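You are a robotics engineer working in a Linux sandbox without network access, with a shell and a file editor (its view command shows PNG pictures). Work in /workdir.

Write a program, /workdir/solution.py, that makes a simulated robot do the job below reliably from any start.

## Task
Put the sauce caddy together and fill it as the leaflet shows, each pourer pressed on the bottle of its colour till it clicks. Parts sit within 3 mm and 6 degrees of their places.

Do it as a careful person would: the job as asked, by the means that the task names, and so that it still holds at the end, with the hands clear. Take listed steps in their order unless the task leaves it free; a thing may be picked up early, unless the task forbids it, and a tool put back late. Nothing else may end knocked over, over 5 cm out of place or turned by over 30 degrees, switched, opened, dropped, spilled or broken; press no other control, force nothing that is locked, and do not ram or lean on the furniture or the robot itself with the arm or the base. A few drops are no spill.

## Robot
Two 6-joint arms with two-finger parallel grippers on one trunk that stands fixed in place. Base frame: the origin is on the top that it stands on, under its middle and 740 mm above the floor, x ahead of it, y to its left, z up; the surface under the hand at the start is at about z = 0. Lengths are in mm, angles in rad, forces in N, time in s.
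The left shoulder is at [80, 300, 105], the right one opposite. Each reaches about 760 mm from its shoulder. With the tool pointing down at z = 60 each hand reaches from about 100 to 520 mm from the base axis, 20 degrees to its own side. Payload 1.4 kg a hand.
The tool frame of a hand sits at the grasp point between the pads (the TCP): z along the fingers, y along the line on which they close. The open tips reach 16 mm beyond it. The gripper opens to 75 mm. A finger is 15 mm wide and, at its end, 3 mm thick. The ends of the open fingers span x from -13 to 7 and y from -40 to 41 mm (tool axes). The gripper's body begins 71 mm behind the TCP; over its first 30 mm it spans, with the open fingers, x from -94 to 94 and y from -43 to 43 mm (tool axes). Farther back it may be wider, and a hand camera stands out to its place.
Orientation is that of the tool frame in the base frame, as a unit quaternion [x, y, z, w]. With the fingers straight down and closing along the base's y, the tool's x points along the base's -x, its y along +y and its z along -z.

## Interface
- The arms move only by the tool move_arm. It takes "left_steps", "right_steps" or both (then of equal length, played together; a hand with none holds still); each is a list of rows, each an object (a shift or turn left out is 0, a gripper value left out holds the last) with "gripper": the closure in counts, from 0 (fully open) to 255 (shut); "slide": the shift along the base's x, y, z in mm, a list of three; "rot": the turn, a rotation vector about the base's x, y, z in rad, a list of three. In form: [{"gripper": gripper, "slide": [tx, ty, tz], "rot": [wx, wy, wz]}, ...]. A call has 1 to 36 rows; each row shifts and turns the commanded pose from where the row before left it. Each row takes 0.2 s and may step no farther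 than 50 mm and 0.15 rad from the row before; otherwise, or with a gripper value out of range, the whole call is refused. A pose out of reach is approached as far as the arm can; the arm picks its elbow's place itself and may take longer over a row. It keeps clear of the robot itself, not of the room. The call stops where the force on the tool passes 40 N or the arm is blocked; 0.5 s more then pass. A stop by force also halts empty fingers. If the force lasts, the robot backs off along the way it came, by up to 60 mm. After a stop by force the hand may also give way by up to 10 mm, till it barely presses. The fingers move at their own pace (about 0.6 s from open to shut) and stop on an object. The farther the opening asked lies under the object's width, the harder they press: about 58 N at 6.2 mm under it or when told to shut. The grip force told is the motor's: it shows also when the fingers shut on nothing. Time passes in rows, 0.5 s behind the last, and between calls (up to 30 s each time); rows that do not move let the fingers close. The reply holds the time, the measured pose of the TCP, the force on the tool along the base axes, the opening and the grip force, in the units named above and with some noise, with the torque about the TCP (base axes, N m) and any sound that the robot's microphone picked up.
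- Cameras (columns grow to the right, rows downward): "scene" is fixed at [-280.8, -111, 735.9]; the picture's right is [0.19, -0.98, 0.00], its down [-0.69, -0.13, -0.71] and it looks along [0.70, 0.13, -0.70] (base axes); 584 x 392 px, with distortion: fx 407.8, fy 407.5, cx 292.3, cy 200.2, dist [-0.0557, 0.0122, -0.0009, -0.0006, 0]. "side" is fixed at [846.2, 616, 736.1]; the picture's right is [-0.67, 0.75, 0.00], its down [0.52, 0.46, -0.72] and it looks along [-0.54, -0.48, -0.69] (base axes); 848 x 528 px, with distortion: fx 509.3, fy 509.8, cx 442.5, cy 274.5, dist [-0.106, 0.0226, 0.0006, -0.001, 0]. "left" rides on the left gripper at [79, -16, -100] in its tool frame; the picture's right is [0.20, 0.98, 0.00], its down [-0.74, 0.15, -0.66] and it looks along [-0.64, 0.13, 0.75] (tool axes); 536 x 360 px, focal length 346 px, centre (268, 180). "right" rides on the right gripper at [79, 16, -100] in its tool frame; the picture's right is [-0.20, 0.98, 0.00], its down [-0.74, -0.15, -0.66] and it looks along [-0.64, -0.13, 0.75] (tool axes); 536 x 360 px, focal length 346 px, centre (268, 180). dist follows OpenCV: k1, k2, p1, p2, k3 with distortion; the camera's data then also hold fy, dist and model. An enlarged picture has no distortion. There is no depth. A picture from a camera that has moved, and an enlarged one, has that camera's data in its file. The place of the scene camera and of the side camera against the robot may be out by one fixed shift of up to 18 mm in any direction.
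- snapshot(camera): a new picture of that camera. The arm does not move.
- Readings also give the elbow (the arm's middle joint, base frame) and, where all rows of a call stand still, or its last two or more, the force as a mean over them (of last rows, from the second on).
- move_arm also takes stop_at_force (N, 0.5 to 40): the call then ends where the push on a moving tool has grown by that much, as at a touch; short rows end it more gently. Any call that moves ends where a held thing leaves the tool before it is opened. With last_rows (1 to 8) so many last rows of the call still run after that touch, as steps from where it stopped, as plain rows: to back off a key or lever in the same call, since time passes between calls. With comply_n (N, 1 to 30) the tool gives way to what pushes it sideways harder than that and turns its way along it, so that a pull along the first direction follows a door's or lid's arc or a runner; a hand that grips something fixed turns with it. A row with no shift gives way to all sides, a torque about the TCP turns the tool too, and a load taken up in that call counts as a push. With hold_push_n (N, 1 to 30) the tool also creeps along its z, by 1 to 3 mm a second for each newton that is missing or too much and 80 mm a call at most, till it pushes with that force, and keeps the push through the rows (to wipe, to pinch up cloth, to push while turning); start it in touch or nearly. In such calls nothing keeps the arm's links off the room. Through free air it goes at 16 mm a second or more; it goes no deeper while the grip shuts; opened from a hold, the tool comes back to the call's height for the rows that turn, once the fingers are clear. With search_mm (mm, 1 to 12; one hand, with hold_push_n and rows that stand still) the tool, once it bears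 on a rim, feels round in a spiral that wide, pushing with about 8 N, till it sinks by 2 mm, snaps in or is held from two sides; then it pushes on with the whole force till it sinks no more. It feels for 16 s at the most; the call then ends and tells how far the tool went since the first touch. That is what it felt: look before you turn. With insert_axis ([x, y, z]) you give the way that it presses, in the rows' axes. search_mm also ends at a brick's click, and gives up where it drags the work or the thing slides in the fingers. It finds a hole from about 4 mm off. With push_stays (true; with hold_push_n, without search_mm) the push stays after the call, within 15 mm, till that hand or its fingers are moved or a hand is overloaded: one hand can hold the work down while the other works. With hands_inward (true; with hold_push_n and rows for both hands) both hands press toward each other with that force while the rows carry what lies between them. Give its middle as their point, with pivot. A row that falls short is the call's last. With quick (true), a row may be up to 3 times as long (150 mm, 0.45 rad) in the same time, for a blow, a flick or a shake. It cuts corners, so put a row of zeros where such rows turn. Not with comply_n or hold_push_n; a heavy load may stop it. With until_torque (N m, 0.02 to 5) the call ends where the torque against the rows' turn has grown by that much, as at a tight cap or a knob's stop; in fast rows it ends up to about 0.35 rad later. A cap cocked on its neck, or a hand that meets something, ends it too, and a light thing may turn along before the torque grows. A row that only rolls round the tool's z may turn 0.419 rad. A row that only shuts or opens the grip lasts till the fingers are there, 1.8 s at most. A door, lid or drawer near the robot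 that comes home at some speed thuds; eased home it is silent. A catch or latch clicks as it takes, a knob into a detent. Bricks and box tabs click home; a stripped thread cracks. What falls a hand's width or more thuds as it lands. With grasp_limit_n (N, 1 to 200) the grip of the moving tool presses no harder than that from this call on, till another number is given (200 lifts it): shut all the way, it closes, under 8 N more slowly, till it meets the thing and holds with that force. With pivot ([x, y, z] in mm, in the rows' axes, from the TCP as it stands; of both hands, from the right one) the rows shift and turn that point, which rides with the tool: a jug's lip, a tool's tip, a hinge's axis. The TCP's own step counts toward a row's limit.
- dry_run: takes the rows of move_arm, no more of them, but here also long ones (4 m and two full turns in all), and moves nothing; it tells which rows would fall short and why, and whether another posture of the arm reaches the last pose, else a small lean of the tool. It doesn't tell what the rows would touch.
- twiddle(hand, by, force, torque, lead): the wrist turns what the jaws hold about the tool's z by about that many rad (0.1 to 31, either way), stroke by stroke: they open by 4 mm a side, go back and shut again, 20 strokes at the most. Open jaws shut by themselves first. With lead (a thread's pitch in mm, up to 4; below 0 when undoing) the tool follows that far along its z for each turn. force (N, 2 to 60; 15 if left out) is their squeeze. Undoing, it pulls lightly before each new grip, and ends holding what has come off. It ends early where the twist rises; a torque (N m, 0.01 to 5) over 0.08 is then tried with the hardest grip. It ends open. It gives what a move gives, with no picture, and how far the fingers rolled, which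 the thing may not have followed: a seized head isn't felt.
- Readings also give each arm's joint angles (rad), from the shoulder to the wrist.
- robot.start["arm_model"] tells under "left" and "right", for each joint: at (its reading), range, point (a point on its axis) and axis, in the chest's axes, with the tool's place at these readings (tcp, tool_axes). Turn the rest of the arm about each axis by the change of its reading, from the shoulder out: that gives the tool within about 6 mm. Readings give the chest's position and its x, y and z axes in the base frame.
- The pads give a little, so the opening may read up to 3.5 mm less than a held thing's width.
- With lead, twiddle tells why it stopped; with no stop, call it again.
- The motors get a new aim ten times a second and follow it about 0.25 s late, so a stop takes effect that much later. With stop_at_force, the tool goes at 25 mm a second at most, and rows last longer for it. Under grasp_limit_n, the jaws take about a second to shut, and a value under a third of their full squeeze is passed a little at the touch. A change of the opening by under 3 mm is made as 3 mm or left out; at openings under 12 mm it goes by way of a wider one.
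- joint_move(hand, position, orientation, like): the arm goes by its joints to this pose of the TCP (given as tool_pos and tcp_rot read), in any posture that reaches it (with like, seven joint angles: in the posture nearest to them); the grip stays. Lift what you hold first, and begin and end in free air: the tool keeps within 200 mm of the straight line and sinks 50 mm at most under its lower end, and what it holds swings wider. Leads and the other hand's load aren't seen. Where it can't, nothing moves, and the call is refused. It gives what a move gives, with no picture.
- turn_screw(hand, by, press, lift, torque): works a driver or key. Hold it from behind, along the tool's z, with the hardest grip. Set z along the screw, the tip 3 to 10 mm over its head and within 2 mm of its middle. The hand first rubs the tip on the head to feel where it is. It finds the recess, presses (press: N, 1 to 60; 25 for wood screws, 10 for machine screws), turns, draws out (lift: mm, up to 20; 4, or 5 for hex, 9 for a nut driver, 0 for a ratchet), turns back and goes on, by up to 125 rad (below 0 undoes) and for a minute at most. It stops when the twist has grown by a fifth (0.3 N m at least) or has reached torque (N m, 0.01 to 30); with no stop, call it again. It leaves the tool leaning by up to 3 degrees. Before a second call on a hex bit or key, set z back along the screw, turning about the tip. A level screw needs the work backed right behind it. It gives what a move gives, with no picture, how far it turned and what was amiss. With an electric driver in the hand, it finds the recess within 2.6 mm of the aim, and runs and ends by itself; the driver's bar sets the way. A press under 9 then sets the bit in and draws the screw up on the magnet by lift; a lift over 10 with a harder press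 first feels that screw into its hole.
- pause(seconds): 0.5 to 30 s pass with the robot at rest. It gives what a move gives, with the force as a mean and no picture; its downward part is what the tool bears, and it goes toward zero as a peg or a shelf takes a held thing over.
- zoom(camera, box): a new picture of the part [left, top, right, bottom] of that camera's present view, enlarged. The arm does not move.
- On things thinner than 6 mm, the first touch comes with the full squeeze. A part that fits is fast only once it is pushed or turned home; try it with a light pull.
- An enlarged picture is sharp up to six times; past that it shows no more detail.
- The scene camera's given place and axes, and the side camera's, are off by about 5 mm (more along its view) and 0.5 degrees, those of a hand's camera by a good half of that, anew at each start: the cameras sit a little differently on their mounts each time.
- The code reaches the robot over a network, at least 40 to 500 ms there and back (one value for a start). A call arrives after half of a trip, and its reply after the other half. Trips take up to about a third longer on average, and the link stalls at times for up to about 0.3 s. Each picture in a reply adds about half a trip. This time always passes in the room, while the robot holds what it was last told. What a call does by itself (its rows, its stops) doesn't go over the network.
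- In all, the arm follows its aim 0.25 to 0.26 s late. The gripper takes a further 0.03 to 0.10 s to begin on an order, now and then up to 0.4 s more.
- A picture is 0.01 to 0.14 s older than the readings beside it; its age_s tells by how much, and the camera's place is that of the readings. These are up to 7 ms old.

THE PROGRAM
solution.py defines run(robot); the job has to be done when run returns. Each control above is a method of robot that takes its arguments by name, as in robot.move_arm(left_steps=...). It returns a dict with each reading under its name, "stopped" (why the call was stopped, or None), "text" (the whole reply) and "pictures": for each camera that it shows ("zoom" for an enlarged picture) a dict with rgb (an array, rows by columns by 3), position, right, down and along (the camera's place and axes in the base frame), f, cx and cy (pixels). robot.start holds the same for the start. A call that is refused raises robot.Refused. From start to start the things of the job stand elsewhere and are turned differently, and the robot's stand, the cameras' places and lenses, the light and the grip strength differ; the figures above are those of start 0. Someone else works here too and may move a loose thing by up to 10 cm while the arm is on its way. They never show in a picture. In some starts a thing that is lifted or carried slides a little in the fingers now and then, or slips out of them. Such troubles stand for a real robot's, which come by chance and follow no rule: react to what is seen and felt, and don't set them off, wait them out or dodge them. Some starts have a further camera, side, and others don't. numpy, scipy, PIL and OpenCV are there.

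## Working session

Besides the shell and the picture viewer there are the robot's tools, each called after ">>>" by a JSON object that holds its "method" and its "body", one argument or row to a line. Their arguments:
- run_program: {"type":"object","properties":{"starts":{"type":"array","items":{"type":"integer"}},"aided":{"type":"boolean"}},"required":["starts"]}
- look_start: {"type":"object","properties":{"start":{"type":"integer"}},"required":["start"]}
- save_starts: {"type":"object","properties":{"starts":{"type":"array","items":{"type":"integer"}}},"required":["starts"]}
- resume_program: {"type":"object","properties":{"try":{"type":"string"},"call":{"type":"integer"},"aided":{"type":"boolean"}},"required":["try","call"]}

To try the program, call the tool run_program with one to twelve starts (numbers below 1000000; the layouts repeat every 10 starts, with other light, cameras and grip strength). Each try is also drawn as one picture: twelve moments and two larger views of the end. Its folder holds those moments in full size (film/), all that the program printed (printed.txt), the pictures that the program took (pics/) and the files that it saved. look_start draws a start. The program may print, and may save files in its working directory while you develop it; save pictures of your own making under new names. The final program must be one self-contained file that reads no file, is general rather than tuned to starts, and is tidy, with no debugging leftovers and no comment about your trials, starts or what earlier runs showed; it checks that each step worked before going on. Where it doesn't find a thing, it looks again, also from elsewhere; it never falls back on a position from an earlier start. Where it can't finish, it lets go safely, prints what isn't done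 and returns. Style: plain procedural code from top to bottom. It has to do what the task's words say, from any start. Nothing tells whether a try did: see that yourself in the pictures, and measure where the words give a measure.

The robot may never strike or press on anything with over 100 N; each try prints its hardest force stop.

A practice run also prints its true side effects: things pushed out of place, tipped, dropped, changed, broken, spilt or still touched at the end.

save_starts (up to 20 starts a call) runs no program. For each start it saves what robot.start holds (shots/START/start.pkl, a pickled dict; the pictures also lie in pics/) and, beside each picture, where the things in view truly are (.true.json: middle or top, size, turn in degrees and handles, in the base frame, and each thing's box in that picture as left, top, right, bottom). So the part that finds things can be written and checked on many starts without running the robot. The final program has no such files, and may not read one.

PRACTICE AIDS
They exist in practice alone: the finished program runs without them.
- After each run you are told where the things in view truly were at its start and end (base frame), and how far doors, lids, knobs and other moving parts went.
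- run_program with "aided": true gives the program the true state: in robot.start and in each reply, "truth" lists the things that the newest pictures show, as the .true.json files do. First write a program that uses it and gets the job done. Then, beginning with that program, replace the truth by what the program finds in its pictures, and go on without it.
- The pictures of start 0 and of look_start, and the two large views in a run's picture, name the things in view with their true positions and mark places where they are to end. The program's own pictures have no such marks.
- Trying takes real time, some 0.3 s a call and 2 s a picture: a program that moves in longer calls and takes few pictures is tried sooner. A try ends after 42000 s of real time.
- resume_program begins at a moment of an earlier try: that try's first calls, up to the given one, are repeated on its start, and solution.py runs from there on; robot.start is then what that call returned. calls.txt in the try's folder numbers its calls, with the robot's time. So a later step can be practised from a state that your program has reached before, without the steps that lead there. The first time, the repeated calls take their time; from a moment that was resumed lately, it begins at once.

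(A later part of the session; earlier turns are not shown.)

```bash
cd /workdir && sed -n 200,561p src/e_vision.py
```

```text
        for width in np.r_[np.geomspace(max(widest, 1.5 * finest), finest, 5), finest]:
            pixels, normals, slopes = geometry(pose)
            offsets, strengths = edges_across(picture["rgb"], pixels, normals, int(2.5 * width + 2))
            strengths *= in_frame(picture, pixels)[:, None]
            step, drift = np.zeros(6), to_step(inv(expected) @ pose)
            for _ in range(3):
                claims = strengths * np.exp(-0.5 * ((offsets - (slopes @ step)[:, None]) / width) ** 2)
                support = claims.sum(1) / (claims.sum(1) + 0.15)
                targets = (claims * offsets).sum(1) / (claims.sum(1) + 1e-9)
                weighted = slopes.T * support * min(0.5, 60 / len(points)) / width ** 2
                step = np.linalg.solve(weighted @ slopes + prior, weighted @ targets - prior @ drift)
            pose = pose @ from_step(step)
        drift = to_step(inv(expected) @ pose)
        return support.mean() - 0.002 * drift @ prior @ drift, drift, weighted @ slopes, support.mean()

    first = expected = seen_from(picture, name)
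    pixel_mm = np.median(apply(expected, points)[:, 2]) / picture["f"]
    motion = geometry(expected)[2].T @ geometry(expected)[2] / len(points)  # pixels squared for a step
    blur, prior, finest = np.sqrt(np.trace(motion @ spread)), np.linalg.inv(3 * spread), np.hypot(0.8, 0.3 / pixel_mm)
    rough = blur > max(4, 2.5 / pixel_mm)
    if rough:
        first = roughly_aligned(name, picture, expected, spread)
    best = descend(first, 1.5 * min(blur, max(3, 3 / pixel_mm)))
    for _ in range(40 if rough else 4):
        if best[3] < (0.85 if rough else 0.82):
            size = chance.uniform(1, np.clip(blur * pixel_mm, 4, 6)) / pixel_mm
            jump = chance.multivariate_normal(np.zeros(6), np.linalg.inv(motion / size ** 2 + prior / 2))
            fit = descend(expected @ from_step(best[1] + jump), chance.uniform(1, 3) / pixel_mm)
            best = fit if fit[0] > best[0] else best
    _, drift, information, support = best
    unpulled = np.linalg.solve(information + 1e-2 * prior, prior @ drift)
    return expected @ from_step(drift + unpulled), information, support


def fit_noise(name, picture, points):
    """The covariance that every fit has; a thing's distance shows only in its size."""
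    middle = points.mean(0)
    depth = np.r_[0.15 * (middle - inv(seen_from(picture, name))[:3, 3]) / length(points - middle).mean(), 0, 0, 0]
    return FIT_FLOOR + np.outer(depth, depth)


def observe(name, picture):
    """Look for a thing where it is believed to be, and learn from it if it is there.

    Gives the share of its outline that fits, or None if the picture can't tell.
    """
    lines = picture and visible_outline(name, picture)
    if not lines:
        return None
    if picture["camera"] in SIDE:
        age_slack(picture["camera"], picture["arms"][picture["camera"]]["q"])
    slope = sensitivity(picture, name)
    spread = slope @ covariance @ slope.T + fit_noise(name, picture, lines[0])
    pose, information, support = fit_outline(name, picture, *lines, spread)
    miss = to_step(inv(seen_from(picture, name)) @ pose)
    weight = information @ np.linalg.inv(np.eye(6) + spread @ information)
    if miss @ weight @ miss > 30:
        return min(support, FITS - 0.15)
    if support > FITS:
        absorb(slope, miss, weight)
    return support



def confirm(name, pictures):
    """How well the pictures that show most of a thing agree that it is where it is believed to be.

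    Gives the share of its outline that fits; 0 if they don't agree, and then nothing is learnt; None if none can tell.
    """
    def detail(picture):
        lines = visible_outline(name, picture)
        return len(lines[0]) * min(picture["f"] / length(seen_from(picture, name)[:3, 3]), 2) if lines else 0

    before = remember()
    shares = [observe(name, picture) for picture in sorted(pictures, key=detail, reverse=True)[:8]]
    shares = [share for share in shares if share is not None]
    if not shares:
        return None
    if np.mean(shares + [FITS - 0.08]) > FITS:
        return np.mean(shares)
    recall(before)
    return 0.0


def adjust(names, pictures, spread):
    """Find the errors of the rig and the poses of these things anew, so that they agree with all the pictures at once.

    The spread is how far a thing may be from where a picture is now expected to show it, in mm and degrees.
    """
    for hand in SIDE:
        belief[hand, "slack"] = np.zeros(6)
    sightings = []
    for picture in pictures:
        for name in names:
            lines = visible_outline(name, picture)
            if lines:
                slope = sensitivity(picture, name)
                leeway = np.diag(sigmas(*spread) ** 2) if spread else slope @ covariance @ slope.T + FIT_FLOOR
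                pose, information, support = fit_outline(name, picture, *lines, leeway)
                if support > FITS + 0.1:
                    sightings.append((name, picture, pose, information))
    firm = np.flatnonzero(first_doubts > 0)
    slack = np.r_[tuple(SPAN[hand, "slack"] for hand in SIDE)]
    free = np.setdiff1d(firm, slack)
    for limit in (300, 60, 20, 10, 10):
        offset = np.zeros(len(covariance))
        for key, first in first_belief.items():
            offset[SPAN[key]] = belief[key] - first if first.ndim == 1 else to_step(inv(first) @ belief[key])
        total, pull = np.diag(1 / first_doubts[free] ** 2), -offset[free] / first_doubts[free] ** 2
        for name, picture, pose, information in sightings:
            slope, miss = sensitivity(picture, name), to_step(inv(seen_from(picture, name)) @ pose)
            noise = FIT_FLOOR + slope[:, slack] * first_doubts[slack] ** 2 @ slope[:, slack].T
            weight = information @ np.linalg.inv(np.eye(6) + noise @ information)
            weighted = slope[:, free].T @ weight / (1 + miss @ weight @ miss / limit)
            total, pull = total + weighted @ slope[:, free], pull + weighted @ miss
        step = np.zeros(len(covariance))
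        step[free] = np.linalg.solve(total, pull)
        for key in belief:
            belief[key] = nudged(belief[key], step[SPAN[key]])
    covariance[:] = np.diag(first_doubts ** 2)
    covariance[np.ix_(free, free)] = 2 * np.linalg.inv(total)


def close_ups(names):
    """Pictures of these things by each fixed camera that has a view of the first."""
    points = np.vstack([apply(pose_of(name), MODELS[name]["skin"]) for name in names])
    middle = (points.min(0) + points.max(0)) / 2
    cameras = [c for c in rig["fixed"] if visible_outline(names[0], planned_picture(c, rig["shots"][c]))]
    pictures = [take_picture(camera, middle, length(points - middle).max()) for camera in cameras]
    return [picture for picture in pictures if picture]


def candidates(name, pictures):
    """The upright poses, on the table or the caddy's floor, at which the pictures show most of a thing's colour and shape."""
    model, parts = MODELS[name], {part: inv(pose_of(name)) @ pose_of(part) for part in [name] + carried_by(name)}
    small, size = "profile" in model, length(model["skin"][:, :2]).max()
    turns = np.arange(1 if small else 8) * np.pi / 4
    in_caddy = small & (abs(apply(inv(pose_of("caddy")), TABLE)) < (93, 64, 50)).all(1)
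    floors = TABLE + np.outer(in_caddy, (0, 0, 6))
    spots = floors + model["paint"].mean(0) * (0, 0, 1)
    cameras, hits = [inv(camera_pose(picture)) for picture in pictures], 0
    for picture, camera in zip(pictures, cameras):
        pixels = project(picture, apply(camera, spots))
        hits = hits + tint(picture, pixels, model["colour"]) * in_frame(picture, pixels)
    solids = STAND + solids_of([other for other in rests_on if other not in parts])
    free = np.min([distance(spots, solid) for solid in solids], 0) > 13
    chosen = chance.permutation(np.flatnonzero(free & ((hits > 0.3) | (model["colour"] == "white"))))
    if name in rig["last seen"]:
        chosen = chosen[np.argsort(length(spots[chosen] - rig["last seen"][name][:3, 3]))]
    chosen = chosen[:16000 // len(turns) // len(parts)]
    if not len(chosen):
        return []
    floors, spots, sights = floors[chosen], spots[chosen], []
    for picture, camera in zip(pictures, cameras):
        eye = inv(camera)[:3, 3]
        behind = eye + (spots - eye) * (eye[2] - floors[:, 2:] - 2) / (eye[2] - spots[:, 2:])
        sights.append(in_sight(picture, behind if small and name not in rig["last seen"] else spots, parts))
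    sights = np.array(sights)

    def score(places, index):
        total, poses = np.zeros(len(places)), shift(*places[:, :3].T) @ rot(Z, places[:, 3])
        for picture, camera, shown in zip(pictures, cameras, sights[:, index]):
            if shown.any():
                total[shown] += sum(likeness(part, picture, camera @ poses[shown] @ pose) for part, pose in parts.items())
        return total / len(parts) - 0.08 * sights[:, index].sum(0)

    index = np.repeat(np.arange(len(spots)), len(turns))
    places = np.c_[floors[index], np.tile(turns, len(spots))]
    scores, found = score(places, index), []
    while len(found) < 8 and scores.max() > 0.03:
        k = scores.argmax()
        best = places[k]
        for scale in (0.1,) if small else (0.3, 0.12, 0.05):
            tries = best + scale * chance.normal(size=(100, 4)) * (size, size, 0, 0 if small else 1.2)
            marks = score(tries, np.full(len(tries), index[k]))
            best = tries[marks.argmax()]
        found.append((marks.max(), shift(*best[:3]) @ rot(Z, best[3])))
        scores[(length(places[:, :2] - places[k, :2]) < max(size, 35)) & (places[:, 3] == places[k, 3])] = 0
    return [pose for _, pose in sorted(found, key=lambda entry: -entry[0])]


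def traces(name, pictures, low, high, step):
    """A grid of points, and how much the pictures speak for a thing being at each, rather than a known one of its colour."""
    colour, axes = MODELS[name]["colour"], [np.arange(a, b, step) for a, b in zip(low, high)]
    points, tints = grid(*axes), []
    for picture in pictures:
        pixels = project(picture, apply(inv(camera_pose(picture)), points))
        shown, values = in_frame(picture, pixels), np.zeros(len(points), "f4")
        values[shown] = tint(picture, pixels[shown], colour)
        tints.append(1.25 * values / (values + 0.25) - 0.4)
    hits = np.argsort(-sum(tints))[:15000]
    total, count, alike = 0, 1.5, solids_of([other for other in rests_on if MODELS[other]["colour"] == colour])
    for picture, values in zip(pictures, tints):
        eye = camera_pose(picture)[:3, 3]
        weights = in_sight(picture, points[hits]) * (1.0 if picture["camera"] in SIDE else 0.6)
        explained = np.any([shadowed(2 * points[hits] - eye, eye, solid) for solid in alike], 0)
        total, count = total + weights * np.minimum(values[hits], ~explained), count + weights
    field = np.full(len(points), -0.2)
    field[hits] = total / count
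    return points, field.reshape([len(axis) for axis in axes])


def likeliest_spot(name, pictures):
    """Where in the room the pictures show most of a lost thing's colour, not far from where it was last seen."""
    size = length(np.ptp(shell(name), axis=0))
    step = 7 if size < 60 else 9
    points, field = traces(name, pictures, TABLE.min(0) + 5, TABLE.max(0) + (0, 0, 130), step)
    amounts = uniform_filter(np.maximum(field, 0) ** 2, int(size / step / 2) + 1, mode="constant").ravel()
    return points[(amounts / (1 + (length(points[:, :2] - rig["last seen"][name][:2, 3]) / 200) ** 2)).argmax()]


def tumbled(name, pictures):
    """The poses in which a thing that may have fallen best matches the colours and edges of the pictures."""
    spot, centring = likeliest_spot(name, pictures), shift(*-shell(name).mean(0))
    size = length(apply(centring, shell(name))).max()
    low, step = np.maximum(spot - 1.5 * size - 10, (-np.inf, -np.inf, 0)), max(2.5, size / 16)
    points, field = traces(name, pictures, low, spot + 1.5 * size + 10, step)
    near = points[length(points - spot) < size][::20]
    details = [in_sight(picture, near).mean() * min(2, picture["f"] / length(camera_pose(picture)[:3, 3] - spot))
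               for picture in pictures]
    views = [pictures[k] for k in np.argsort(details)[-5:]]

    def score(poses, by_edges):
        cells = (apply(poses @ centring, shell(name)) - low) / step
        marks = map_coordinates(field, cells.reshape(-1, 3).T, order=1, cval=-0.3).reshape(len(poses), -1).mean(1)
        for view in views if by_edges else []:
            marks += contour_likeness(name, view, inv(camera_pose(view)) @ poses @ centring) / len(views)
        return marks

    weights = np.maximum(field.ravel(), 0) ** 2 + 1e-9
    poses = shift(*chance.choice(points, 3000, p=weights / weights.sum()).T)
    poses[:, :3, :3] = Rotation.from_quat(chance.normal(size=(len(poses), 4))).as_matrix()
    scores = score(poses, False)
    for kept, count, scale in ((300, 10, 0.25), (150, 20, 0.15), (50, 40, 0.1), (25, 40, 0.05), (25, 30, 0.03)):
        poses = poses[np.argsort(-scores)[:kept]]
        if kept == 50:
            poses = np.concatenate([poses, poses @ rot(X, np.pi)])
        steps = scale * chance.normal(size=(len(poses), count, 6)) * np.repeat((size / 2, 1), 3)
        steps[:, 0] = 0
        tries = poses[:, None] @ from_step(steps.reshape(-1, 6)).reshape(-1, count, 4, 4)
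        marks = score(tries.reshape(-1, 4, 4), scale < 0.2).reshape(-1, count)
        poses, scores = tries[np.arange(len(tries)), marks.argmax(1)], marks.max(1)
    found = []
    for pose in poses[np.argsort(-scores)]:
        if all(lean(inv(other) @ pose) > 0.3 or length((other - pose)[:3, 3]) > size / 4 for other in found):
            found.append(pose)
    return np.array(found[:5]) @ centring


def on_table(mm, degrees=0.0, pose=np.eye(4)):
    """Sigmas for a thing that slides and turns on a level top, in its own axes."""
    return (sigmas((mm, mm, 0.1), (0.05, 0.05, degrees)).reshape(2, 3) ** 2 @ pose[:3, :3] ** 2).ravel() ** 0.5


def rack():
    for board, place in IN_HOLDER.items():
        put(board, "holder", place, sigmas((2, 0.5, 0.2), (1, 0.1, 0.4)))


def what_is_under(name, pose):
    """The caddy or the holder if a part at this pose is over it, else None."""
    middle = apply(pose, shell(name)).mean(0)
    for carrier in ("caddy", "holder") if name in PLACES else ():
        if (abs(apply(inv(pose_of(carrier)), middle[None])[0, :2]) < MODELS[carrier]["skin"].max(0)[:2]).all():
            return carrier
    return None


def guesses(name, pictures):
    """Where a lost thing may be, the likeliest first: what it rests on, its pose, and the sigmas."""
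    last = rig["last seen"].get(name)
    if name in PLACES and last is not None:
        seats = [PLACES[name]] + ([("holder", IN_HOLDER[name])] if name in BOARDS else [])
        for carrier, place in seats:
            if length((pose_of(carrier) @ place - last)[:2, 3]) < 80:
                yield carrier, pose_of(carrier) @ place, sigmas((1.5, 1.5 if name in SMALL else 0.7, 0.3), 0.3)
        for pose in tumbled(name, pictures):
            yield what_is_under(name, pose), pose, sigmas(3, 6)
    for pose in [] if name in BOARDS else candidates(name, pictures)[:8 if last is None else 4]:
        if name == "caddy" and last is not None and np.cos(heading(pose) - heading(last)) < 0:
            pose = pose @ rot(Z, np.pi)
        yield "caddy" if pose[2, 3] > 3 else None, pose, on_table(6, 0 if name in SMALL else 6)


def search(name, pictures, least):
    """Find a lost thing: the guess is kept whose outline fits best, if more than the least share of it does."""
    before = remember()
    best = (least, before)
    for carrier, pose, sigma in guesses(name, pictures):
        put(name, carrier, inv(pose_of(carrier)) @ pose, sigma)
        parts = [name] + carried_by(name)
        views = [picture for picture in pictures if visible_outline(name, picture)]
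        views += close_ups(parts) if len(views) < 5 else []
        share = confirm(name, views)
        if share:
            shares = [share] + [confirm(part, views) for part in parts[1:]]
            share = np.mean([share for share in shares if share is not None])
            best = (share + 0.02, remember()) if share > best[0] else best
        say('guess', name, carrier, 'lean %.0f' % np.degrees(lean(pose_of(name))), pose_of(name)[:3, 3], share)
        recall(before)
        if best[0] > FITS_WELL - 0.03:
            break
    recall(best[1])
    return not is_lost(name)


def place_leaflet(guess, pictures):
    """Fit the leaflet's outline from a guess, and learn nothing else from it."""
    before = remember()
    put("leaflet", None, guess, on_table(15, 2))
    confirm("leaflet", pictures)
    pose = pose_of("leaflet")
    recall(before)
    put("leaflet", None, pose, on_table(0))


def find_leaflet(pictures):
    """Find the leaflet, which faces the work, by its coloured drawings on white paper."""
    drawings, paper, round_it = MODELS["leaflet"]["marks"]
    looks = []
    for picture in pictures:
        pixels = grid(*map(np.arange, picture["size"]))
        tone = tones(picture["rgb"]) - picture["grey"]
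        warm = np.clip((tone[..., 0] - tone[..., 1] - 0.1) / 0.2, 0, 1).T
        looks.append((picture, warm, tint(picture, pixels, "white").reshape(warm.shape)))

    def score(places):
        total = 0
        for picture, warm, white in looks:
            poses = inv(camera_pose(picture)) @ shift(places[:, 0], places[:, 1], 0) @ rot(Z, places[:, 2])
            for points, image in ((drawings, warm), (paper, 0.7 * white - warm), (round_it, -0.3 * white - 0.5 * warm)):
                pixels = project(picture, apply(poses, points))
                column, row = cell_of(picture, pixels)
                total = total + (image[column, row] * in_frame(picture, pixels)).mean(1)
        return total / len(looks)

    places = grid(np.arange(200, 900, 20), np.arange(-520, 600, 20), np.arange(-0.9, 0.91, 0.12))
    places[:, 2] += np.arctan2(places[:, 1], places[:, 0] - 330) - np.pi / 2
    places = places[length(places[:, :2] - (300, 0)) > 250]
    for scale in (1.0, 0.5, 0.2):
        scores = np.concatenate([score(part) for part in np.array_split(places, 10)])
        leaders = places[np.argsort(-scores)[:30]]
        places = np.repeat(leaders, 40, 0) + scale * chance.normal(size=(1200, 3)) * (10, 10, 0.05)
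    if scores.max() < 0.25:
        return False
    place_leaflet(shift(*leaders[0, :2], 0) @ rot(Z, leaders[0, 2]), pictures)
    return True


def label_side(pictures):
    """Above 0 if the pictures show the caddy's red label on its -y side, below 0 if on the other."""
    vote = 0.0
    for picture in pictures:
        for s in (-1, 1):
            spots = apply(pose_of("caddy"), grid(np.linspace(-50, 50, 21), [65 * s], (16, 19, 27, 30)))
            pixels = project(picture, apply(inv(camera_pose(picture)), spots[in_sight(picture, spots)]))
            facing = inv(seen_from(picture, "caddy"))[:3, 3] - (0, 64 * s, 23)
            if len(pixels) > 20 and s * facing[1] > 0.15 * length(facing):
                vote -= s * np.mean(tint(picture, pixels, "red") - 0.5 * tint(picture, pixels, "bamboo"))
    return vote
```

```bash
cd /workdir && cat src/f_motion.py src/g_survey.py
```

```text
# ------------------------------------------------------------------ moving

SPARE_TO_TAKE, SPARE_TO_LET_GO = 22, 8  # how much wider than a thing the fingers open


class Setback(Exception):
    """Something did not go as planned; the robot has to look again before it goes on."""


def need(condition, trouble):
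    if not condition:
        raise Setback(trouble)


def note_angles(hand, q):
    arm = arms[hand]
    swung = q[0] - arm["q"][0]
    arm.update(posture_of(hand, q, np.sign(swung) if abs(swung) > 0.01 else arm["sides"][0]))


def note(reply):
    """Take in the readings of a reply."""
    rig["reply"] = reply
    rig["sounds"] += str(reply.get("heard", ""))
    for hand in SIDE:
        read = tool_at(hand, np.delete(reply[hand + "_joint angles"], 2))
        read[:3, 3] = reply[hand + "_tool_pos"]
        force = np.array(reply.get(hand + "_mean force", reply[hand + "_force"]))
        arms[hand].update(read=read, opening=reply[hand + "_width"], force=force)
        note_angles(hand, angles_for(hand, read)[0])


def send(hand, poses, **options):
    """Command the tool through poses, as it reads them. False if it was stopped on the way."""
    arm = arms[hand]
    for first in range(0, len(poses), 36):
        part = np.array([arm["aim"], *poses[first:first + 36]])
        rows = [{"slide": step[:3].tolist(), "rot": step[3:].tolist()} for step in between(part[:-1], part[1:])]
        reply = rig["robot"].move_arm(**{hand + "_steps": rows}, **options)
        note(reply)
        stopped = reply["stopped"] or any("out of reach" in key for key in reply)
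        if stopped:
            line = glide(part[0], part[-1], 200) if "row's line" in str(reply["stopped"]) else arm["read"][None]
            arm["aim"] = line[length(line[:, :3, 3] - arm["read"][:3, 3]).argmin()]
        else:
            arm["aim"] = part[-1]
        held = held_by(hand)
        if held and ("left the tool" in str(reply["stopped"]) or arm["opening"] < 3):
            lose(held)
            set_opening(hand, MODELS[held]["grip"] + SPARE_TO_LET_GO)
            raise Setback(f"the {held} slipped out")
        if stopped:
            return False
    return True


def shun(hand):
    """Keep away from the posture at which an arm has just been stopped."""
    arms[hand]["stopped at"].append(landmarks(hand, true_angles(hand, arms[hand])))


def trim(hand, share):
    """Allow for a share of how far the tool rests from its command; the next move makes it good."""
    arm = arms[hand]
    arm["aim"] = stepped(arm["aim"], share * between(arm["aim"], arm["read"]))


def set_opening(hand, opening, **options):
    counts = int(np.clip(round(255 * (1 - opening / 75)), 0, 255))
    note(rig["robot"].move_arm(**{hand + "_steps": [{"gripper": counts}]}, **options))



def slide_to(hand, T, pace=10.0, rest=0, **options):
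    """Move the tool straight to where it truly is at T, by pace mm a row, and rest for some rows."""
    arm = arms[hand]
    goal = tool_at(hand, reading_for(hand, angles_for(hand, inv(base_of(hand)) @ T)[0]))
    step = between(arm["aim"], goal)
    count = int(max(length(step[:3]), 250 * length(step[3:])) / pace) + 1
    return send(hand, [*glide(arm["aim"], goal, count + 1)[1:]] + rest * [goal], **options)


def settle(hand, T, tolerance, points=None, tries=5):
    """Trim the command until the given points of the tool frame are within tolerance of where T puts them."""
    points = np.zeros((1, 3)) if points is None else points
    for attempt in range(tries + 1):
        off = length((apply(pose_of(hand), points) - apply(T, points)) * (1, 1, 0.6)).max()
        if off < tolerance or attempt == tries:
            return off
        trim(hand, min(0.6, 1.5 / off))
        slide_to(hand, T)


def obstacles(hand, ignore=(), other_angles=None):
    """Every solid that an arm has to keep clear of."""
    other = OTHER[hand]
    bulk = np.array([[-44, 0, -95, 66], [-22, 0, -35, 62], [80, 0, -108, 40]], float)
    centres, radii = arm_balls(other, true_angles(other, arms[other]) if other_angles is None else other_angles, bulk)
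    solids = [cylinder(r, -r, r, shift(*centre)) for centre, r in zip(centres, radii)]
    names = [name for name in rests_on if name not in ignore and name not in carried_by(hand)]
    return solids + STAND + FEET + rig["unknown"] + solids_of(names)


def tool_cover(hand):
    """The balls that cover a hand and what it carries."""
    back = inv(pose_of(hand))
    loads = [apply(back @ pose_of(name), MODELS[name]["skin"]) for name in carried_by(hand)]
    return np.vstack([hand_balls(hand, arms[hand]["opening"])] + [np.c_[load, np.ones(len(load))] for load in loads])


def room(hand, angles, tool_balls, solids, enough=45.0):
    """For each posture, the least gap between the arm and the table, the solids or itself."""
    centres, radii = arm_balls(hand, angles, tool_balls)
    upper, links = len(LINK_BALLS[0]), sum(map(len, LINK_BALLS))
    own = length(centres[:, :upper, None] - centres[:, None, links::3]) - radii[:upper, None] - radii[links::3]
    points, sizes = centres[:, upper - 2:].reshape(-1, 3), np.tile(radii[upper - 2:], len(angles))
    gaps = points[:, 2] - sizes
    gaps = np.minimum(gaps + 6 * ((gaps > 2) & (sizes < 3.5)), enough)  # fingertips may come close to the table
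    low, high = points.min(0), points.max(0)
    for solid in solids:
        middle, extent = solid[0][:3, 3], abs(solid[0][:3, :3]) @ solid[1] + enough
        if (middle - extent < high + 46).all() and (middle + extent > low - 46).all():
            near = np.flatnonzero(points[:, 2] - sizes < middle[2] + extent[2])
            near = near[(abs(points[near, :2] - middle[:2]) < extent[:2] + sizes[near, None]).all(1)]
            gaps[near] = np.minimum(gaps[near], distance(points[near], solid) - sizes[near])
    gaps = np.minimum(gaps.reshape(len(angles), -1).min(1), own.min((1, 2)))
    if arms[hand]["stopped at"]:
        closeness = np.exp(-(cdist(landmarks(hand, angles), arms[hand]["stopped at"]) / 50) ** 2).sum(1)
        gaps = np.minimum(gaps, 2.8 / (closeness + 1e-3))
    return gaps


def freedom(hand, angles):
    """How many degrees the nearest joint is from its end."""
    read = angles - belief[hand, "offset"]
    return np.degrees(np.minimum(read - LOWEST, HIGHEST - read).min(-1))


def solve(hand, T):
    """The true angles for a tool pose, and the margin that is left in degrees or mm of reach."""
    angles, reach = angles_for(hand, inv(base_of(hand)) @ T)
    return angles, np.minimum(freedom(hand, angles), reach)


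def landmarks(hand, angles):
    """Coordinates in which the distance between two postures is about the way that the hand goes."""
    return np.concatenate([tool_at(hand, angles)[..., :3, 3], angles * (150, 100, 100, 100, 100, 80)], -1)



def waypoints(hand, start, goal, width, grips):
    """Random postures round the way between two, mostly above it. A load is upright in them, or leans to gain height."""
    count, ends = 900, tool_at(hand, np.array([start, goal]))
    share = np.clip(chance.uniform(-0.3, 1.3, (count, 1)), 0, 1)
    angles = start + share * (goal - start)
    angles[:, 5] += chance.normal(0, 0.25 * width, count) * (goal[5] - start[5])
    poses, scale = tool_at(hand, angles), chance.uniform(0.1, 1, (count, 1)) * width
    places = poses[:, :3, 3] + scale * (chance.normal(size=(count, 3)) * (70, 70, 50) + (0, 0, 80))
    outwards = np.cross(places - (60, 300 * SIDE[hand], 0), (0, 0, 1))
    turns = scale * chance.normal(size=(count, 3)) * (0.05, 0.05, 0.4)
    turns += outwards / length(outwards)[:, None] * np.clip((places[:, 2:] - 90) / 400, 0, 0.5) * chance.uniform(0, 1.3, (count, 1))
    for grip in grips:
        turns += np.cross((poses @ grip)[:, :3, 2], (0, 0, 1))
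    poses = from_step(np.c_[np.zeros((count, 3)), turns]) @ poses
    poses[:, :3, 3] = places
    exits = [shift(0, 0, up) @ ends @ shift(0, 0, -back) for up, back in grid((0, 40, 90), (0, 50))[1:]]
    angles, reach = angles_for(hand, np.concatenate(exits + [poses]))
    return angles[np.minimum(freedom(hand, angles), reach) > 3]


def way_out(hand, angles, gaps_at, gap):
    """Corners of a short way from a posture to one with a gap round it; it never comes nearer to anything."""
    corners, strides = [angles], np.arange(1, 13)
    for _ in range(3):
        here, tool = gaps_at(corners[-1][None])[0], tool_at(hand, corners[-1])
        if here > gap:
            break
        moves = np.vstack([(0, 0, 1, 0, 0, 0), np.r_[-tool[:3, 2], 0, 0, 0], chance.normal(size=(60, 6)) + (0, 0, 0.5, 0, 0, 0)])
        poses = from_step(moves * (0, 0, 0, 0.008, 0.008, 0.015)) @ tool
        poses[:, :3, 3] = tool[:3, 3] + 7 * moves[:, :3] / length(moves[:, :3])[:, None]
        ways = corners[-1] + strides[:, None] * (angles_for(hand, poses)[0] - corners[-1])[:, None]
        gaps = gaps_at(ways.reshape(-1, 6)).reshape(len(moves), -1)
        gaps[freedom(hand, ways) < min(2, freedom(hand, corners[-1]) - 0.1)] = -np.inf
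        scores = np.minimum(gaps, gap + 4) - 0.1 * strides
        scores[np.minimum.accumulate(gaps, 1) < here - 0.3] = -np.inf
        if scores.max() > here:
            corners.append(ways.reshape(-1, 6)[scores.argmax()])
    return corners


def plan_path(hand, goal, gap):
    """Corners of a way to a posture that keeps a gap to everything and an upright load upright, or None."""
    start, cover, solids = true_angles(hand, arms[hand]), tool_cover(hand), obstacles(hand)
    grips = [belief[name] for name in rests_on if rests_on[name] == hand]
    most_lean = [max(0.4, lean(tool_at(hand, np.array([start, goal])) @ grip).max() + 0.1) for grip in grips]
    grips = [grip for grip, most in zip(grips, most_lean) if most < 0.8]

    def gaps_at(angles):
        gaps = room(hand, angles, cover, solids, gap + 5)
        for grip, most in zip(grips, most_lean):
            gaps[lean(tool_at(hand, angles) @ grip) > most] = -np.inf
        return gaps

    def snag(a, b):
        """The tightest posture between two if it is too tight, else None."""
        way = np.linspace(a, b, int(length(landmarks(hand, a) - landmarks(hand, b)) / 10) + 3)
        for part in (way[1::3], way):
            gaps = gaps_at(part)
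            if gaps.min() < least:
                return part[gaps.argmin()]
        return None

    leaving, arriving = (way_out(hand, end, gaps_at, gap) for end in (start, goal))
    ends = np.array([leaving[-1], arriving[-1]])
    least = min(gap, gaps_at(ends).min() - 1)
    if least < 2:
        return None
    if snag(*ends) is None:
        return leaving + arriving[::-1]
    for width, count in ((1.0, 200), (1.6, 350), (2.2, 500)):
        nodes = waypoints(hand, *ends, width, grips)[:count]
        nodes = np.vstack([ends, nodes[gaps_at(nodes) > least]])
        marks = landmarks(hand, nodes)
        spans, cleared = cdist(marks, marks) + 1e-6, np.zeros((len(nodes), len(nodes)), bool)
        cost, risk = 80 + spans + (width - 1) * spans ** 2 / 200, np.zeros(spans.shape)
        for _ in range(150):
            total, before = dijkstra(cost + risk * ~cleared, indices=1, return_predecessors=True)
            if np.isinf(total[0]):
                break
            route = [0]
            while route[-1] != 1:
                route.append(before[route[-1]])
            for a, b in zip(route, route[1:]):
                tight = None if cleared[a, b] else snag(nodes[a], nodes[b])
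                if tight is not None:
                    cost[a, b] = cost[b, a] = np.inf
                    away = length(marks - landmarks(hand, tight))
                    risk += 100 * np.exp(-(away[:, None] + away - spans) / 25)  # for links that pass near it
                    break
                cleared[a, b] = cleared[b, a] = True
            else:
                return leaving + list(nodes[route[1:-1]]) + arriving[::-1]
    return None


def travel(hand, goal):
    """Take an arm to a posture by a free way. False if there is none or the arm was stopped."""
    arm = arms[hand]
    corners = plan_path(hand, goal, 18) or plan_path(hand, goal, 12) or plan_path(hand, goal, 7)
    if corners is None:
        return False
    trim(hand, 0.7)
    corners = [angles_for(hand, arm["aim"])[0]] + [reading_for(hand, corner) for corner in corners[1:]]
    pace, poses = (28 if carried_by(hand) else 42), []
    for a, b in zip(corners, corners[1:]):
        steps = between(*np.stack([tool_at(hand, np.linspace(a, b, 21))[k:k + 20] for k in (0, 1)]))
        cruise = 20 * max(length(steps[:, :3]).max(), 340 * length(steps[:, 3:]).max()) / pace
        rows = np.arange(int(cruise) + 3)
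        speeds = np.minimum(1, np.minimum((rows + 1) / 2, (len(rows) - rows) / 2.5 - 0.1))
        poses += list(tool_at(hand, a + (np.cumsum(speeds) / speeds.sum())[:, None] * (b - a)))
    arrived = send(hand, poses)
    trim(hand, 0.5)
    if not arrived:
        shun(hand)
    return arrived




def is_parked(hand):
    return length(true_angles(hand, arms[hand]) - PARKED[hand]) < 0.15


def park(hand):
    """Fold an arm out of the way, unless it holds something."""
    if not held_by(hand) and not is_parked(hand):
        need(any(travel(hand, PARKED[hand]) for _ in range(4)), f"the {hand} arm found no way back")


def view_of(hand, points, near, far, gap, earlier=()):
    """Move an empty hand to where its camera best sees the points, unlike in earlier views, and take a picture."""
    if held_by(hand):
        return None
    park(OTHER[hand])
    count = 600
    targets = points[chance.integers(len(points), size=count)]
    offset = targets - (60, 300 * SIDE[hand], 0)
    azimuth = np.arctan2(offset[:, 1], offset[:, 0]) + chance.uniform(-1.1, 1.1, count)
    cameras = pointing(azimuth, chance.uniform(-0.2, 0.6, count)) @ rot(X, chance.normal(0, 0.15, count)) @ rig["eyes"][hand]
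    rays = np.c_[chance.uniform(-0.3, 0.3, count), chance.uniform(-0.35, 0, count), np.ones(count)]
    rays *= chance.uniform(near, far, (count, 1)) / length(rays)[:, None]
    cameras[:, :3, 3] = targets - (cameras[:, :3, :3] @ rays[..., None])[..., 0]
    angles, margin = solve(hand, cameras @ inv(rig["eyes"][hand]))
    angles = angles[margin > 6][:100]
    if len(angles):
        angles = angles[room(hand, angles, tool_cover(hand), obstacles(hand)) > gap][:30]
    scores = []
    for option in angles:
        picture = planned_picture(hand, rig["shots"][hand])
        picture["arms"][hand].update(posture_of(hand, reading_for(hand, option), 0))
        novelty = min([length(option - view["arms"][hand]["q"]) for view in earlier if view["camera"] == hand] + [1])
        scores.append(in_sight(picture, points).mean() * (0.3 + novelty) / (1 + 0.08 * length(option - arms[hand]["q"])))
    for k in np.argsort(scores)[::-1][:3]:
        if scores[k] > 0 and travel(hand, angles[k]):
            return take_picture(hand)
    return None


# ------------------------------------------------------------------ finding everything

SMALL = BOTTLES + POURERS + POTS[::-1]
TILES = grid((40, 330, 620), (-170, 240), [30])


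def over_the_table(height):
    """Where things that are not found may stand."""
    return box((-300, -600, 0), (900, 700, height))


def begin(robot):
    for record in (rig, arms, belief, rests_on):
        record.clear()
    shots = robot.start["pictures"]
    rig.update(robot=robot, shots=shots, fixed=[camera for camera in ("scene", "side") if camera in shots],
               eyes={camera: given_pose(shot) for camera, shot in shots.items()},
               casts={camera: np.median(tones(shot["rgb"])[..., :2], (0, 1)) for camera, shot in shots.items()},
               sounds="", clicked=set(), doubtful=set(), **{"last seen": {}})
    for hand in SIDE:
        q = np.delete(robot.start[hand + "_joint angles"], 2)
        arms[hand] = dict(posture_of(hand, q, 0), **{"seen at": q, "stopped at": []})
    note(robot.start)
    for hand in SIDE:
        arms[hand]["aim"] = arms[hand]["read"]
        rig["eyes"][hand] = inv(arms[hand]["read"]) @ rig["eyes"][hand]
    forget()


def forget():
    """Know nothing of the table, and only roughly how the arms and cameras err."""
    rig["unknown"] = [over_the_table(100)]
    doubt_the_rig()
    for name in MODELS:
        put(name, None, NOWHERE, np.zeros(6))
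    rack()


def draw_back(hand):
    """Leave the first pose up and towards the shoulder, where nothing can stand, and park."""
    tool = pose_of(hand)
    inwards = (60, 300 * SIDE[hand]) - tool[:2, 3]
    slide_to(hand, shift(*inwards * (1 - 210 / length(inwards)), 150 - tool[2, 3]) @ tool, 35)
    park(hand)


def overviews():
    pictures = [take_picture(camera, np.array([350.0, 0, 0]), 3000) for camera in rig["fixed"]]
    return [picture for picture in pictures if picture]


def tiles():
    pictures = [take_picture(camera, middle, 190) for camera in rig["fixed"] for middle in TILES]
    return [picture for picture in pictures if picture]


def further_view(hand, pictures, near=None, radius=None):
    """A hand's picture of what the pictures show least of: of the whole table, or within a radius of a pose."""
    spots = TABLE[::23 if near is None else 5] + (0, 0, 20)
    reach = length(spots[:, :2] - (60, 300 * SIDE[hand]))
    spots = spots[(reach < 620) & (abs(spots[:, 1] - 50) < 370) & (spots[:, 0] > -100) if near is None
                  else length(spots[:, :2] - near[:2, 3]) < radius]
    spots = spots[np.min([distance(spots, solid) for solid in STAND + solids_of(rests_on)], 0) > 13]
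    if not len(spots):
        return None
    looks = sum(in_sight(picture, spots) * (1.0 if picture["camera"] in SIDE else 0.4) for picture in pictures)
    return view_of(hand, spots[looks <= np.percentile(looks, 25)], 280 if near is None else 200, 480, 25, pictures)


def look_for(name, pictures):
    """Add views from near by of where a part that has gone missing most likely is."""
    spot, size = likeliest_spot(name, pictures), length(np.ptp(shell(name), axis=0)) / 2
    pictures += filter(None, [take_picture(camera, spot, size + 40) for camera in rig["fixed"]])
    for hand in ("left", "left", "right", "right"):
        points = spot + chance.normal(0, size / 3, (40, 3)) * (1, 1, 0.3)
        pictures += filter(None, [view_of(hand, points, 150 + size, 400, 30, pictures)])


def find_all(names, pictures, views):
    """Search for those of the things that are lost, from more and more sides. Gives those not found."""
    for attempt in range(views + 1):
        missing = []
        for name in names:
            if is_lost(name) and rests_on[name] is None:
                strayed = name in PLACES and name in rig["last seen"]
                if strayed:
                    look_for(name, pictures)
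                if not search(name, pictures, np.interp(attempt, (0, views), (0.69, 0.6) if strayed else (0.63, 0.56))):
                    missing.append(name)
        if not missing or attempt == views:
            return missing
        near = rig["last seen"].get(missing[0]) if attempt < views - 1 else None
        for hand in SIDE:
            pictures += filter(None, [further_view(hand, pictures, near, 120 + 60 * attempt)])


def calibrate():
    """Learn the errors of the arms and cameras from many views of the caddy; gives the pictures."""
    found = {name: pose_of(name) for name in ("caddy", "holder")}
    fixed, views = close_ups(["caddy"]) + close_ups(["holder"] + BOARDS), []
    for hand in SIDE:
        for count in range(9):
            rim = apply(pose_of("caddy"), MODELS["caddy"]["edges"][0][::4])
            picture = view_of(hand, rim, *((330, 480) if count < 2 else (220, 430)), 35 if count < 2 else 20, views)
            if picture:
                views.append(picture)
                observe("caddy", picture)
    park("right")
    # One by one the views were good enough to steer by; now weigh them all together.
    doubt_the_rig()
    for name, pose in found.items():
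        put(name, None, pose, on_table(20, 5))
    rack()
    for name in found:
        confirm(name, fixed)
    adjust(["caddy"], fixed + views, None)
    for spread in ((2.5, 1), (1, 0.4)):
        if label_side(fixed + views) < 0:
            put("caddy", None, pose_of("caddy") @ rot(Z, np.pi), on_table(20, 5))
        adjust([*found, *BOARDS], fixed + views, spread)
    shares = [observe(name, picture) for picture in fixed for name in ("caddy", "handle board")]
    say('AGREE', shares)
    need(sum(share is not None and share < FITS for share in shares) < 2, "the cameras disagree")
    return fixed + views


def survey():
    """Find every thing and calibrate the arms and cameras on them."""
    for hand in SIDE:
        park(hand)
    forget()
    pictures = overviews()
    need(find_leaflet(pictures) or find_leaflet(tiles() + [take_picture(hand) for hand in SIDE]), "the leaflet was not found")
    missing = find_all(["caddy", "holder"], pictures, 3)
    need(not missing, "not found: " + ", ".join(missing))
    pictures = calibrate() + tiles()
    place_leaflet(pose_of("leaflet"), pictures)
    for hand in ("right", "right", "left", "left"):
        pictures += filter(None, [further_view(hand, pictures)])
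    missing = find_all(SMALL, pictures, 4)
    need(not missing, "not found: " + ", ".join(missing))
    rig["unknown"] = []
```

```bash
cd /workdir && cat src/h_plan.py
```

```text
# ------------------------------------------------------------------ choosing grasps and places

DETOUR = 2.5  # what it costs to handle a thing once more


def misplacement(name):
    """How far a part is from its place, as a share of what is allowed."""
    carrier, place = PLACES[name]
    if rests_on[name] != carrier:
        return np.inf
    if name in POURERS:
        return 0.0 if name in rig["clicked"] else np.inf
    offs = to_step(inv(place @ MODELS[name]["turns"]) @ belief[name])
    off = offs[length(offs[:, 3:]).argmin()]
    return max(length(off[:3]) / 3, np.degrees(length(off[3:] if name in BOARDS else off[3:5])) / 6)


def unfinished(share=1.0):
    return [name for name in PLACES if misplacement(name) > share]


def loose_things():
    return [name for name in SMALL if rests_on[name] is None and not is_lost(name)]


def backed_off(name, carrier, tools):
    """Where the tool comes from to take a thing from its carrier, and goes to after letting go."""
    if name in SMALL and carrier not in SIDE:
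        return shift(0, 0, 45) @ tools
    return tools @ shift(0, 0, -110 if carrier in SIDE else -45)


def clear_height(name, carrier):
    """How far a thing has to rise to be free of what it rests on."""
    return {None: 0, "holder": 12, "caddy": 40}.get(carrier, 11)


def strain(tools, margin, gap):
    """What it costs to work near the ends of the joints, near other things, or with a leaning tool."""
    cost = (5 / np.maximum(margin, 0.1)) ** 2 + (3 / np.maximum(gap, 0.1)) ** 2 + (4 - 4 * lean(tools) / np.pi) ** 2
    return np.where((margin > 1.5) & (gap > 1), cost, np.inf)


def grade(hand, ways, opening, solids):
    """The cost of each way; the last axis before the poses runs along a way."""
    angles, margin = solve(hand, ways)
    margin = margin.min(-1)
    gap, reached = np.zeros(margin.shape), margin > 1.5
    if reached.any():
        gaps = room(hand, angles[reached].reshape(-1, 6), hand_balls(hand, opening), solids, 15)
        gap[reached] = gaps.reshape(reached.sum(), -1).min(1)
    return strain(ways[..., 0, :, :], margin, gap)


def ways_at(name, carrier, pose, grips):
    """For each like-looking turn of a thing and each grip: the tool at it, backed off, and with it lifted free."""
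    tools = pose @ MODELS[name]["turns"][:, None] @ grips
    return np.stack([tools, backed_off(name, carrier, tools), shift(0, 0, clear_height(name, carrier) + 10) @ tools], -3)


def grade_at(hand, name, carrier, pose, spare, ignore, grips=None):
    """The cost of each turn and grip with which a hand may take or leave a thing at a pose."""
    grips = MODELS[name]["grasps"] if grips is None else grips
    ways = ways_at(name, carrier, pose, grips)
    solids = obstacles(hand, [name, *carried_by(name), *ignore], PARKED[OTHER[hand]])
    return grade(hand, ways, width_at(name, grips[0]) + spare, solids), ways


def spare_on(carrier):
    return SPARE_TO_LET_GO + 2 if carrier in ["caddy", *BOTTLES] else SPARE_TO_TAKE


def arm_work(starts, goals):
    """What it costs to swing an arm from each of some postures to each of others."""
    return 0.1 * cdist(starts, goals)


def best_transfer(name, carrier, place, ignore=(), hands=SIDE):
    """The cheapest way for one hand to bring a thing to a place on a carrier: cost, hand, both ways and the grasp."""
    best = (np.inf, None, None, None, None)
    for hand in hands:
        taking, take_ways = grade_at(hand, name, rests_on[name], pose_of(name), spare_on(rests_on[name]), ignore)
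        usable = np.flatnonzero(taking.min(0) < best[0])
        if not len(usable):
            continue
        grasps = MODELS[name]["grasps"][usable]
        leaving, leave_ways = grade_at(hand, name, carrier, pose_of(carrier) @ place, SPARE_TO_LET_GO, ignore, grasps)
        for k, grasp in enumerate(grasps):
            takes, leaves = take_ways[:, usable[k]], leave_ways[:, k]
            totals = taking[:, usable[k], None] + leaving[:, k] + arm_work(solve(hand, takes[:, 0])[0], solve(hand, leaves[:, 0])[0])
            first, last = np.unravel_index(totals.argmin(), totals.shape)
            if totals[first, last] < best[0]:
                best = (totals[first, last], hand, takes[first], leaves[last], grasp)
    return best


def hand_gaps(name, giver, hold, grasps):
    """How near the two hands come to each other while one takes a thing, by each of the grasps, from the other's hold."""
    sets = []
    for hand, tools in ((giver, hold[None]), (OTHER[giver], grasps)):
        balls = hand_balls(hand, width_at(name, tools[0]) + SPARE_TO_TAKE / 2)
        sets.append((apply(tools, balls[:, :3]), balls[:, 3] + 2))
    (giving, giving_radii), (taking, taking_radii) = sets
    return np.array([(cdist(giving[0], balls) - giving_radii[:, None] - taking_radii).min() for balls in taking])


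def best_handover(name, giver, hold):
    """The cheapest way to pass a thing to the other hand in the air: cost, the thing's pose then, and that hand's grasp."""
    taker, model = OTHER[giver], MODELS[name]
    turns = model["turns"][::3 if name in SMALL else 1]
    grasps = (turns[:, None] @ model["grasps"]).reshape(-1, 4, 4)
    onwards = grade_at(taker, name, PLACES[name][0], final_pose(name), SPARE_TO_LET_GO, ())[0].min(0)
    onwards = np.minimum(onwards, 2 * DETOUR + 10 * (np.pi - lean(model["grasps"])) ** 2)
    gaps = hand_gaps(name, giver, hold, grasps)
    costs = (np.tile(onwards, len(turns)) + (12 / np.maximum(gaps, 0.1)) ** 2)[gaps > 2]
    grasps = grasps[gaps > 2]
    poses = shift(*chance.uniform((230, -120, 200), (430, 120, 330), (2000, 3)).T)
    poses[:, :3, :3] = Rotation.from_quat(chance.normal(size=(len(poses), 4))).as_matrix()
    giving = np.stack([poses @ hold, backed_off(name, giver, poses @ hold)], 1)
    margins = solve(giver, giving)[1].min(1)
    poses, giving, margins = poses[margins > 8], giving[margins > 8], margins[margins > 8]
    taking = np.stack([poses[:, None] @ grasps, backed_off(name, giver, poses[:, None] @ grasps)], 2)
    margins = np.minimum(margins[:, None], solve(taker, taking)[1].min(2))
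    costs = costs + (15 / np.maximum(margins, 0.1)) ** 2 + lean(poses)[:, None] / 3
    for k, j in np.c_[np.unravel_index(np.argsort(costs, None)[:30], costs.shape)]:
        angles = {giver: solve(giver, giving[k])[0], taker: solve(taker, taking[k, j])[0]}
        if margins[k, j] > 5 and all(room(hand, angles[hand][1:], hand_balls(hand, 60),
                                          obstacles(hand, [name], angles[OTHER[hand]][0])) > 20 for hand in SIDE):
            return costs[k, j], poses[k], grasps[j]
    return np.inf, None, None


def best_hold(name):
    """The cheapest way to pick a thing up however it lies and pass it to the other hand: cost, hand, tool pose and hold."""
    holds, options = MODELS[name]["holds"], []
    widths = np.array([width_at(name, hold) for hold in holds])
    for hand in SIDE:
        for width in set(widths):
            costs, ways = grade_at(hand, name, rests_on[name], pose_of(name), spare_on(rests_on[name]), (), holds[widths == width])
            options += [(costs[turn, k], hand, ways[turn, k, 0], holds[widths == width][k])
                        for k, turn in enumerate(costs.argmin(0))]
    best = (np.inf, None, None, None)
    for cost, hand, tool, hold in sorted(options, key=lambda option: option[0])[:25]:
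        if cost + 1 < best[0]:
            best = min(best, (cost + best_handover(name, hand, hold)[0], hand, tool, hold), key=lambda option: option[0])
    return best


def blockers(hand, ways, opening, names):
    """Those of the things that the hand comes too near to on its ways."""
    angles = solve(hand, ways)[0].reshape(-1, 6)
    balls = hand_balls(hand, opening)
    centres, radii = arm_balls(hand, angles, balls)
    points, sizes = centres.reshape(-1, 3), np.tile(radii, len(angles))
    return [name for name in names if min((distance(points, solid) - sizes).min() for solid in solids_of([name])) < 6]


def free_spots(name, count, keep_out=()):
    """Places in the middle of the table with room round them, and away from the given points."""
    spots = np.c_[chance.uniform(130, 470, 3000), chance.uniform(-240, 260, 3000), np.full(3000, 15)]
    solids = STAND + solids_of([other for other in rests_on if other != name and rests_on[other] not in SIDE])
    gaps = np.min([distance(spots, solid) for solid in solids], 0)
    if len(keep_out):
        gaps = np.minimum(gaps, cdist(spots[:, :2], keep_out[:, :2]).min(1) - 10)
    spots = spots[np.argsort(-np.minimum(gaps, 70), kind="stable")[:min(count, (gaps > 40).sum())]]
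    return shift(spots[:, 0], spots[:, 1], 0)


def best_stopover(name, keep_out=()):
    """The place on the table that a thing is best brought to on its way to the caddy: cost and pose."""
    carrier, place = PLACES[name]
    spots = free_spots(name, 40, keep_out)
    if not len(spots):
        return np.inf, None
    legs = []
    for on, pose, spare in ((rests_on[name], pose_of(name), spare_on(rests_on[name])),
                            (carrier, final_pose(name), SPARE_TO_LET_GO)):
        legs.append([grade_at(hand, name, on, pose, spare, ())[0].min(0) for hand in SIDE])
    there = np.array([[grade_at(hand, name, None, spot, SPARE_TO_TAKE, (), MODELS[name]["grasps"])[0].min(0)
                       for hand in SIDE] for spot in spots[:14]])
    costs = (there + legs[0]).min((1, 2)) + np.minimum((there + legs[1]).min((1, 2)), 20)
    return costs.min(), spots[costs.argmin()]


def final_pose(name):
    """Where a part is to end, as the caddy now stands."""
    carrier, place = PLACES[name]
    return (final_pose(carrier) if carrier in PLACES else pose_of(carrier)) @ place


def swept(name, goal):
    """Poses of a thing that slides to a goal, and the points that it passes."""
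    poses = glide(pose_of(name), goal, 9)
    parts = [name] + carried_by(name)
    skin = np.vstack([apply(inv(pose_of(name)) @ pose_of(part), MODELS[part]["skin"]) for part in parts])
    return poses, apply(poses, skin).reshape(-1, 3)


def best_drag(name, goal):
    """The cheapest way to slide a thing to a goal: cost, hand, grasp, and the loose things that are in the way."""
    poses, points = swept(name, goal)
    parts, loose, model = [name] + carried_by(name), loose_things(), MODELS[name]
    fixed = STAND + solids_of([other for other in rests_on if other not in parts + loose])
    gaps = np.min([distance(points, solid) for solid in fixed], 0).reshape(len(poses), -1).min(1)
    best = (np.inf, None, None, [])
    if gaps[1:].min() < min(15, gaps[0] - 1):
        return best
    under = [other for other in loose if distance(points, cylinder(22, 0, 200, pose_of(other))).min() < 14]
    tools = poses[::2] @ model["grasps"][:, None]
    ways = np.concatenate([tools, backed_off(name, None, tools[:, [0, -1]])], 1)
    opening = model["grip"] + SPARE_TO_TAKE
    for hand in SIDE:
        costs = grade(hand, ways, opening, obstacles(hand, parts + loose, PARKED[OTHER[hand]]))
        costs += grade(hand, ways[:, [0, -2]], opening, solids_of(carried_by(name))) / 2
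        for k in np.argsort(costs)[:6]:
            if costs[k] < best[0]:
                others = sorted({*under, *blockers(hand, ways[k], opening, loose)})
                if costs[k] + DETOUR * len(others) < best[0]:
                    best = (costs[k] + DETOUR * len(others), hand, model["grasps"][k], others)
    return best


@contextmanager
def supposing(poses):
    """Think things over as if some stood at other poses."""
    kept = dict(belief), dict(rests_on)
    belief.update(poses)
    try:
        yield
    finally:
        belief.update(kept[0])
        rests_on.update(kept[1])


def rehearse(caddy_pose, holder_pose, limit=np.inf):
    """What the whole job would cost with the caddy and the holder at these poses."""
    with supposing({"caddy": caddy_pose}):
        total = 0.0 if np.allclose(holder_pose, pose_of("holder")) else best_drag("holder", holder_pose)[0]
        belief["holder"] = holder_pose
        for name in unfinished():
            carrier, place = PLACES[name]
            if total > limit:
                break
            cost = best_transfer(name, carrier, place, loose_things())[0]
            if name not in BOARDS and cost > DETOUR:
                leaving = [grade_at(hand, name, carrier, final_pose(name), SPARE_TO_LET_GO, loose_things())[0] for hand in SIDE]
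                cost = min(cost, np.min(leaving) + DETOUR + 1)
            total += cost
            rests_on[name], belief[name] = carrier, place
    return total


def reach_costs(caddy_poses):
    """A quick estimate of rehearse for many poses of the caddy: it only minds the joints and the caddy's own parts."""
    back, built, total = inv(pose_of("caddy")), list(MODELS["caddy"]["solids"]), 0
    for name in PLACES:
        model, place, options = MODELS[name], back @ final_pose(name), []
        ways = ways_at(name, PLACES[name][0], place, model["grasps"])[::2 if "profile" in model else 1]
        for hand in SIDE if misplacement(name) > 1 else []:
            taking = grade_at(hand, name, rests_on[name], pose_of(name), SPARE_TO_TAKE, loose_things() + ["caddy"])[0].min(0)
            taking = taking if name in BOARDS else np.minimum(taking, DETOUR + 1)
            balls = hand_balls(hand, model["grip"] + SPARE_TO_LET_GO)
            points = apply(ways[:, :, 0], balls[:, :3])
            gaps = np.min([distance(points.reshape(-1, 3), solid) for solid in built], 0).reshape(points.shape[:-1])
            gaps = (np.minimum(gaps, points[..., 2]) - balls[:, 3]).min(-1)
            fit = (gaps > 1) & (taking < np.inf)
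            margin = solve(hand, caddy_poses[:, None, None] @ ways[fit][:, ::2])[1].min(-1)
            costs = strain(ways[fit][:, 0], margin, gaps[fit]) + np.broadcast_to(taking, fit.shape)[fit]
            options.append(costs.min(1, initial=np.inf))
        total = total + (np.minimum(*options) if options else 0)
        built += [(place @ frame, half, is_round) for frame, half, is_round in model["solids"]]
    return total


def far_from(pose, home):
    step = between(home, pose)
    return length(step[:2]) > 38 or abs(step[5]) > 0.4


def choose_holder_pose():
    """The pose of the holder, its own if that will do, at which every board in it can be taken."""
    def taking(pose):
        with supposing({"holder": pose}):
            return 3 * sum(min(grade_at(hand, board, "holder", pose_of(board), SPARE_TO_TAKE, loose_things())[0].min()
                               for hand in SIDE) for board in carried_by("holder"))

    here = pose_of("holder")
    with supposing({"caddy": NOWHERE}):
        best = (taking(here) - DETOUR, here)
        for dx, dy, turn in grid((-20, -35, -55, -75, -95), (0, 15, -15, 40, -40), (0, 0.3, -0.3)):
            pose = shift(dx, dy, 0) @ here @ rot(Z, turn)
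            cost = np.hypot(dx, dy) / 50 + abs(turn) + DETOUR * far_from(pose, here)
            for further in (taking, lambda pose: best_drag("holder", pose)[0]):
                cost += further(pose) if cost < best[0] else 0
            if cost < best[0]:
                best = (cost, pose)
    return best[1]


def choose_caddy_pose(holder_pose):
    """The pose of the caddy, its own if that will do, at which it is easiest to put together and fill."""
    here, count = pose_of("caddy"), 700
    offsets = chance.normal(size=(count, 2)) * 80 + np.clip(((320, 30) - here[:2, 3]) / 2, -70, 70)
    turns = np.clip(chance.normal(0, 1, count), -2.6, 2.6)
    poses = shift(offsets[:, 0], offsets[:, 1], 0) @ here @ rot(Z, turns)
    poses = poses[(poses[:, 0, 3] > 200) & (abs(poses[:, 1, 3] - 20) < max(240, abs(here[1, 3] - 20)))]
    steps = between(here, poses)
    efforts = length(steps[:, :2]) / 100 + abs(steps[:, 5])
    spots = np.reshape([pose_of(name)[:3, 3] for name in loose_things()], (-1, 3))
    passed = np.array([apply(inv(glide(here, pose, 7)), spots) for pose in poses])
    crowd = (length(np.maximum(abs(passed[..., :2]) - (93, 64), 0)).min(1) < 36).sum(1)
    with supposing({"holder": holder_pose}):
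        estimates = reach_costs(poses) + efforts + DETOUR * crowd
    best, tried = (rehearse(here, holder_pose) - 2 * DETOUR, here), 0
    for k in np.argsort(estimates):
        if estimates[k] >= best[0] or tried == 6:
            break
        dragging = best_drag("caddy", poses[k])[0] + efforts[k]
        if dragging < np.inf:
            cost = dragging + rehearse(poses[k], holder_pose, best[0] - dragging)
            best, tried = min(best, (cost, poses[k]), key=lambda option: option[0]), tried + (best[0] < np.inf)
    return best[1]
```

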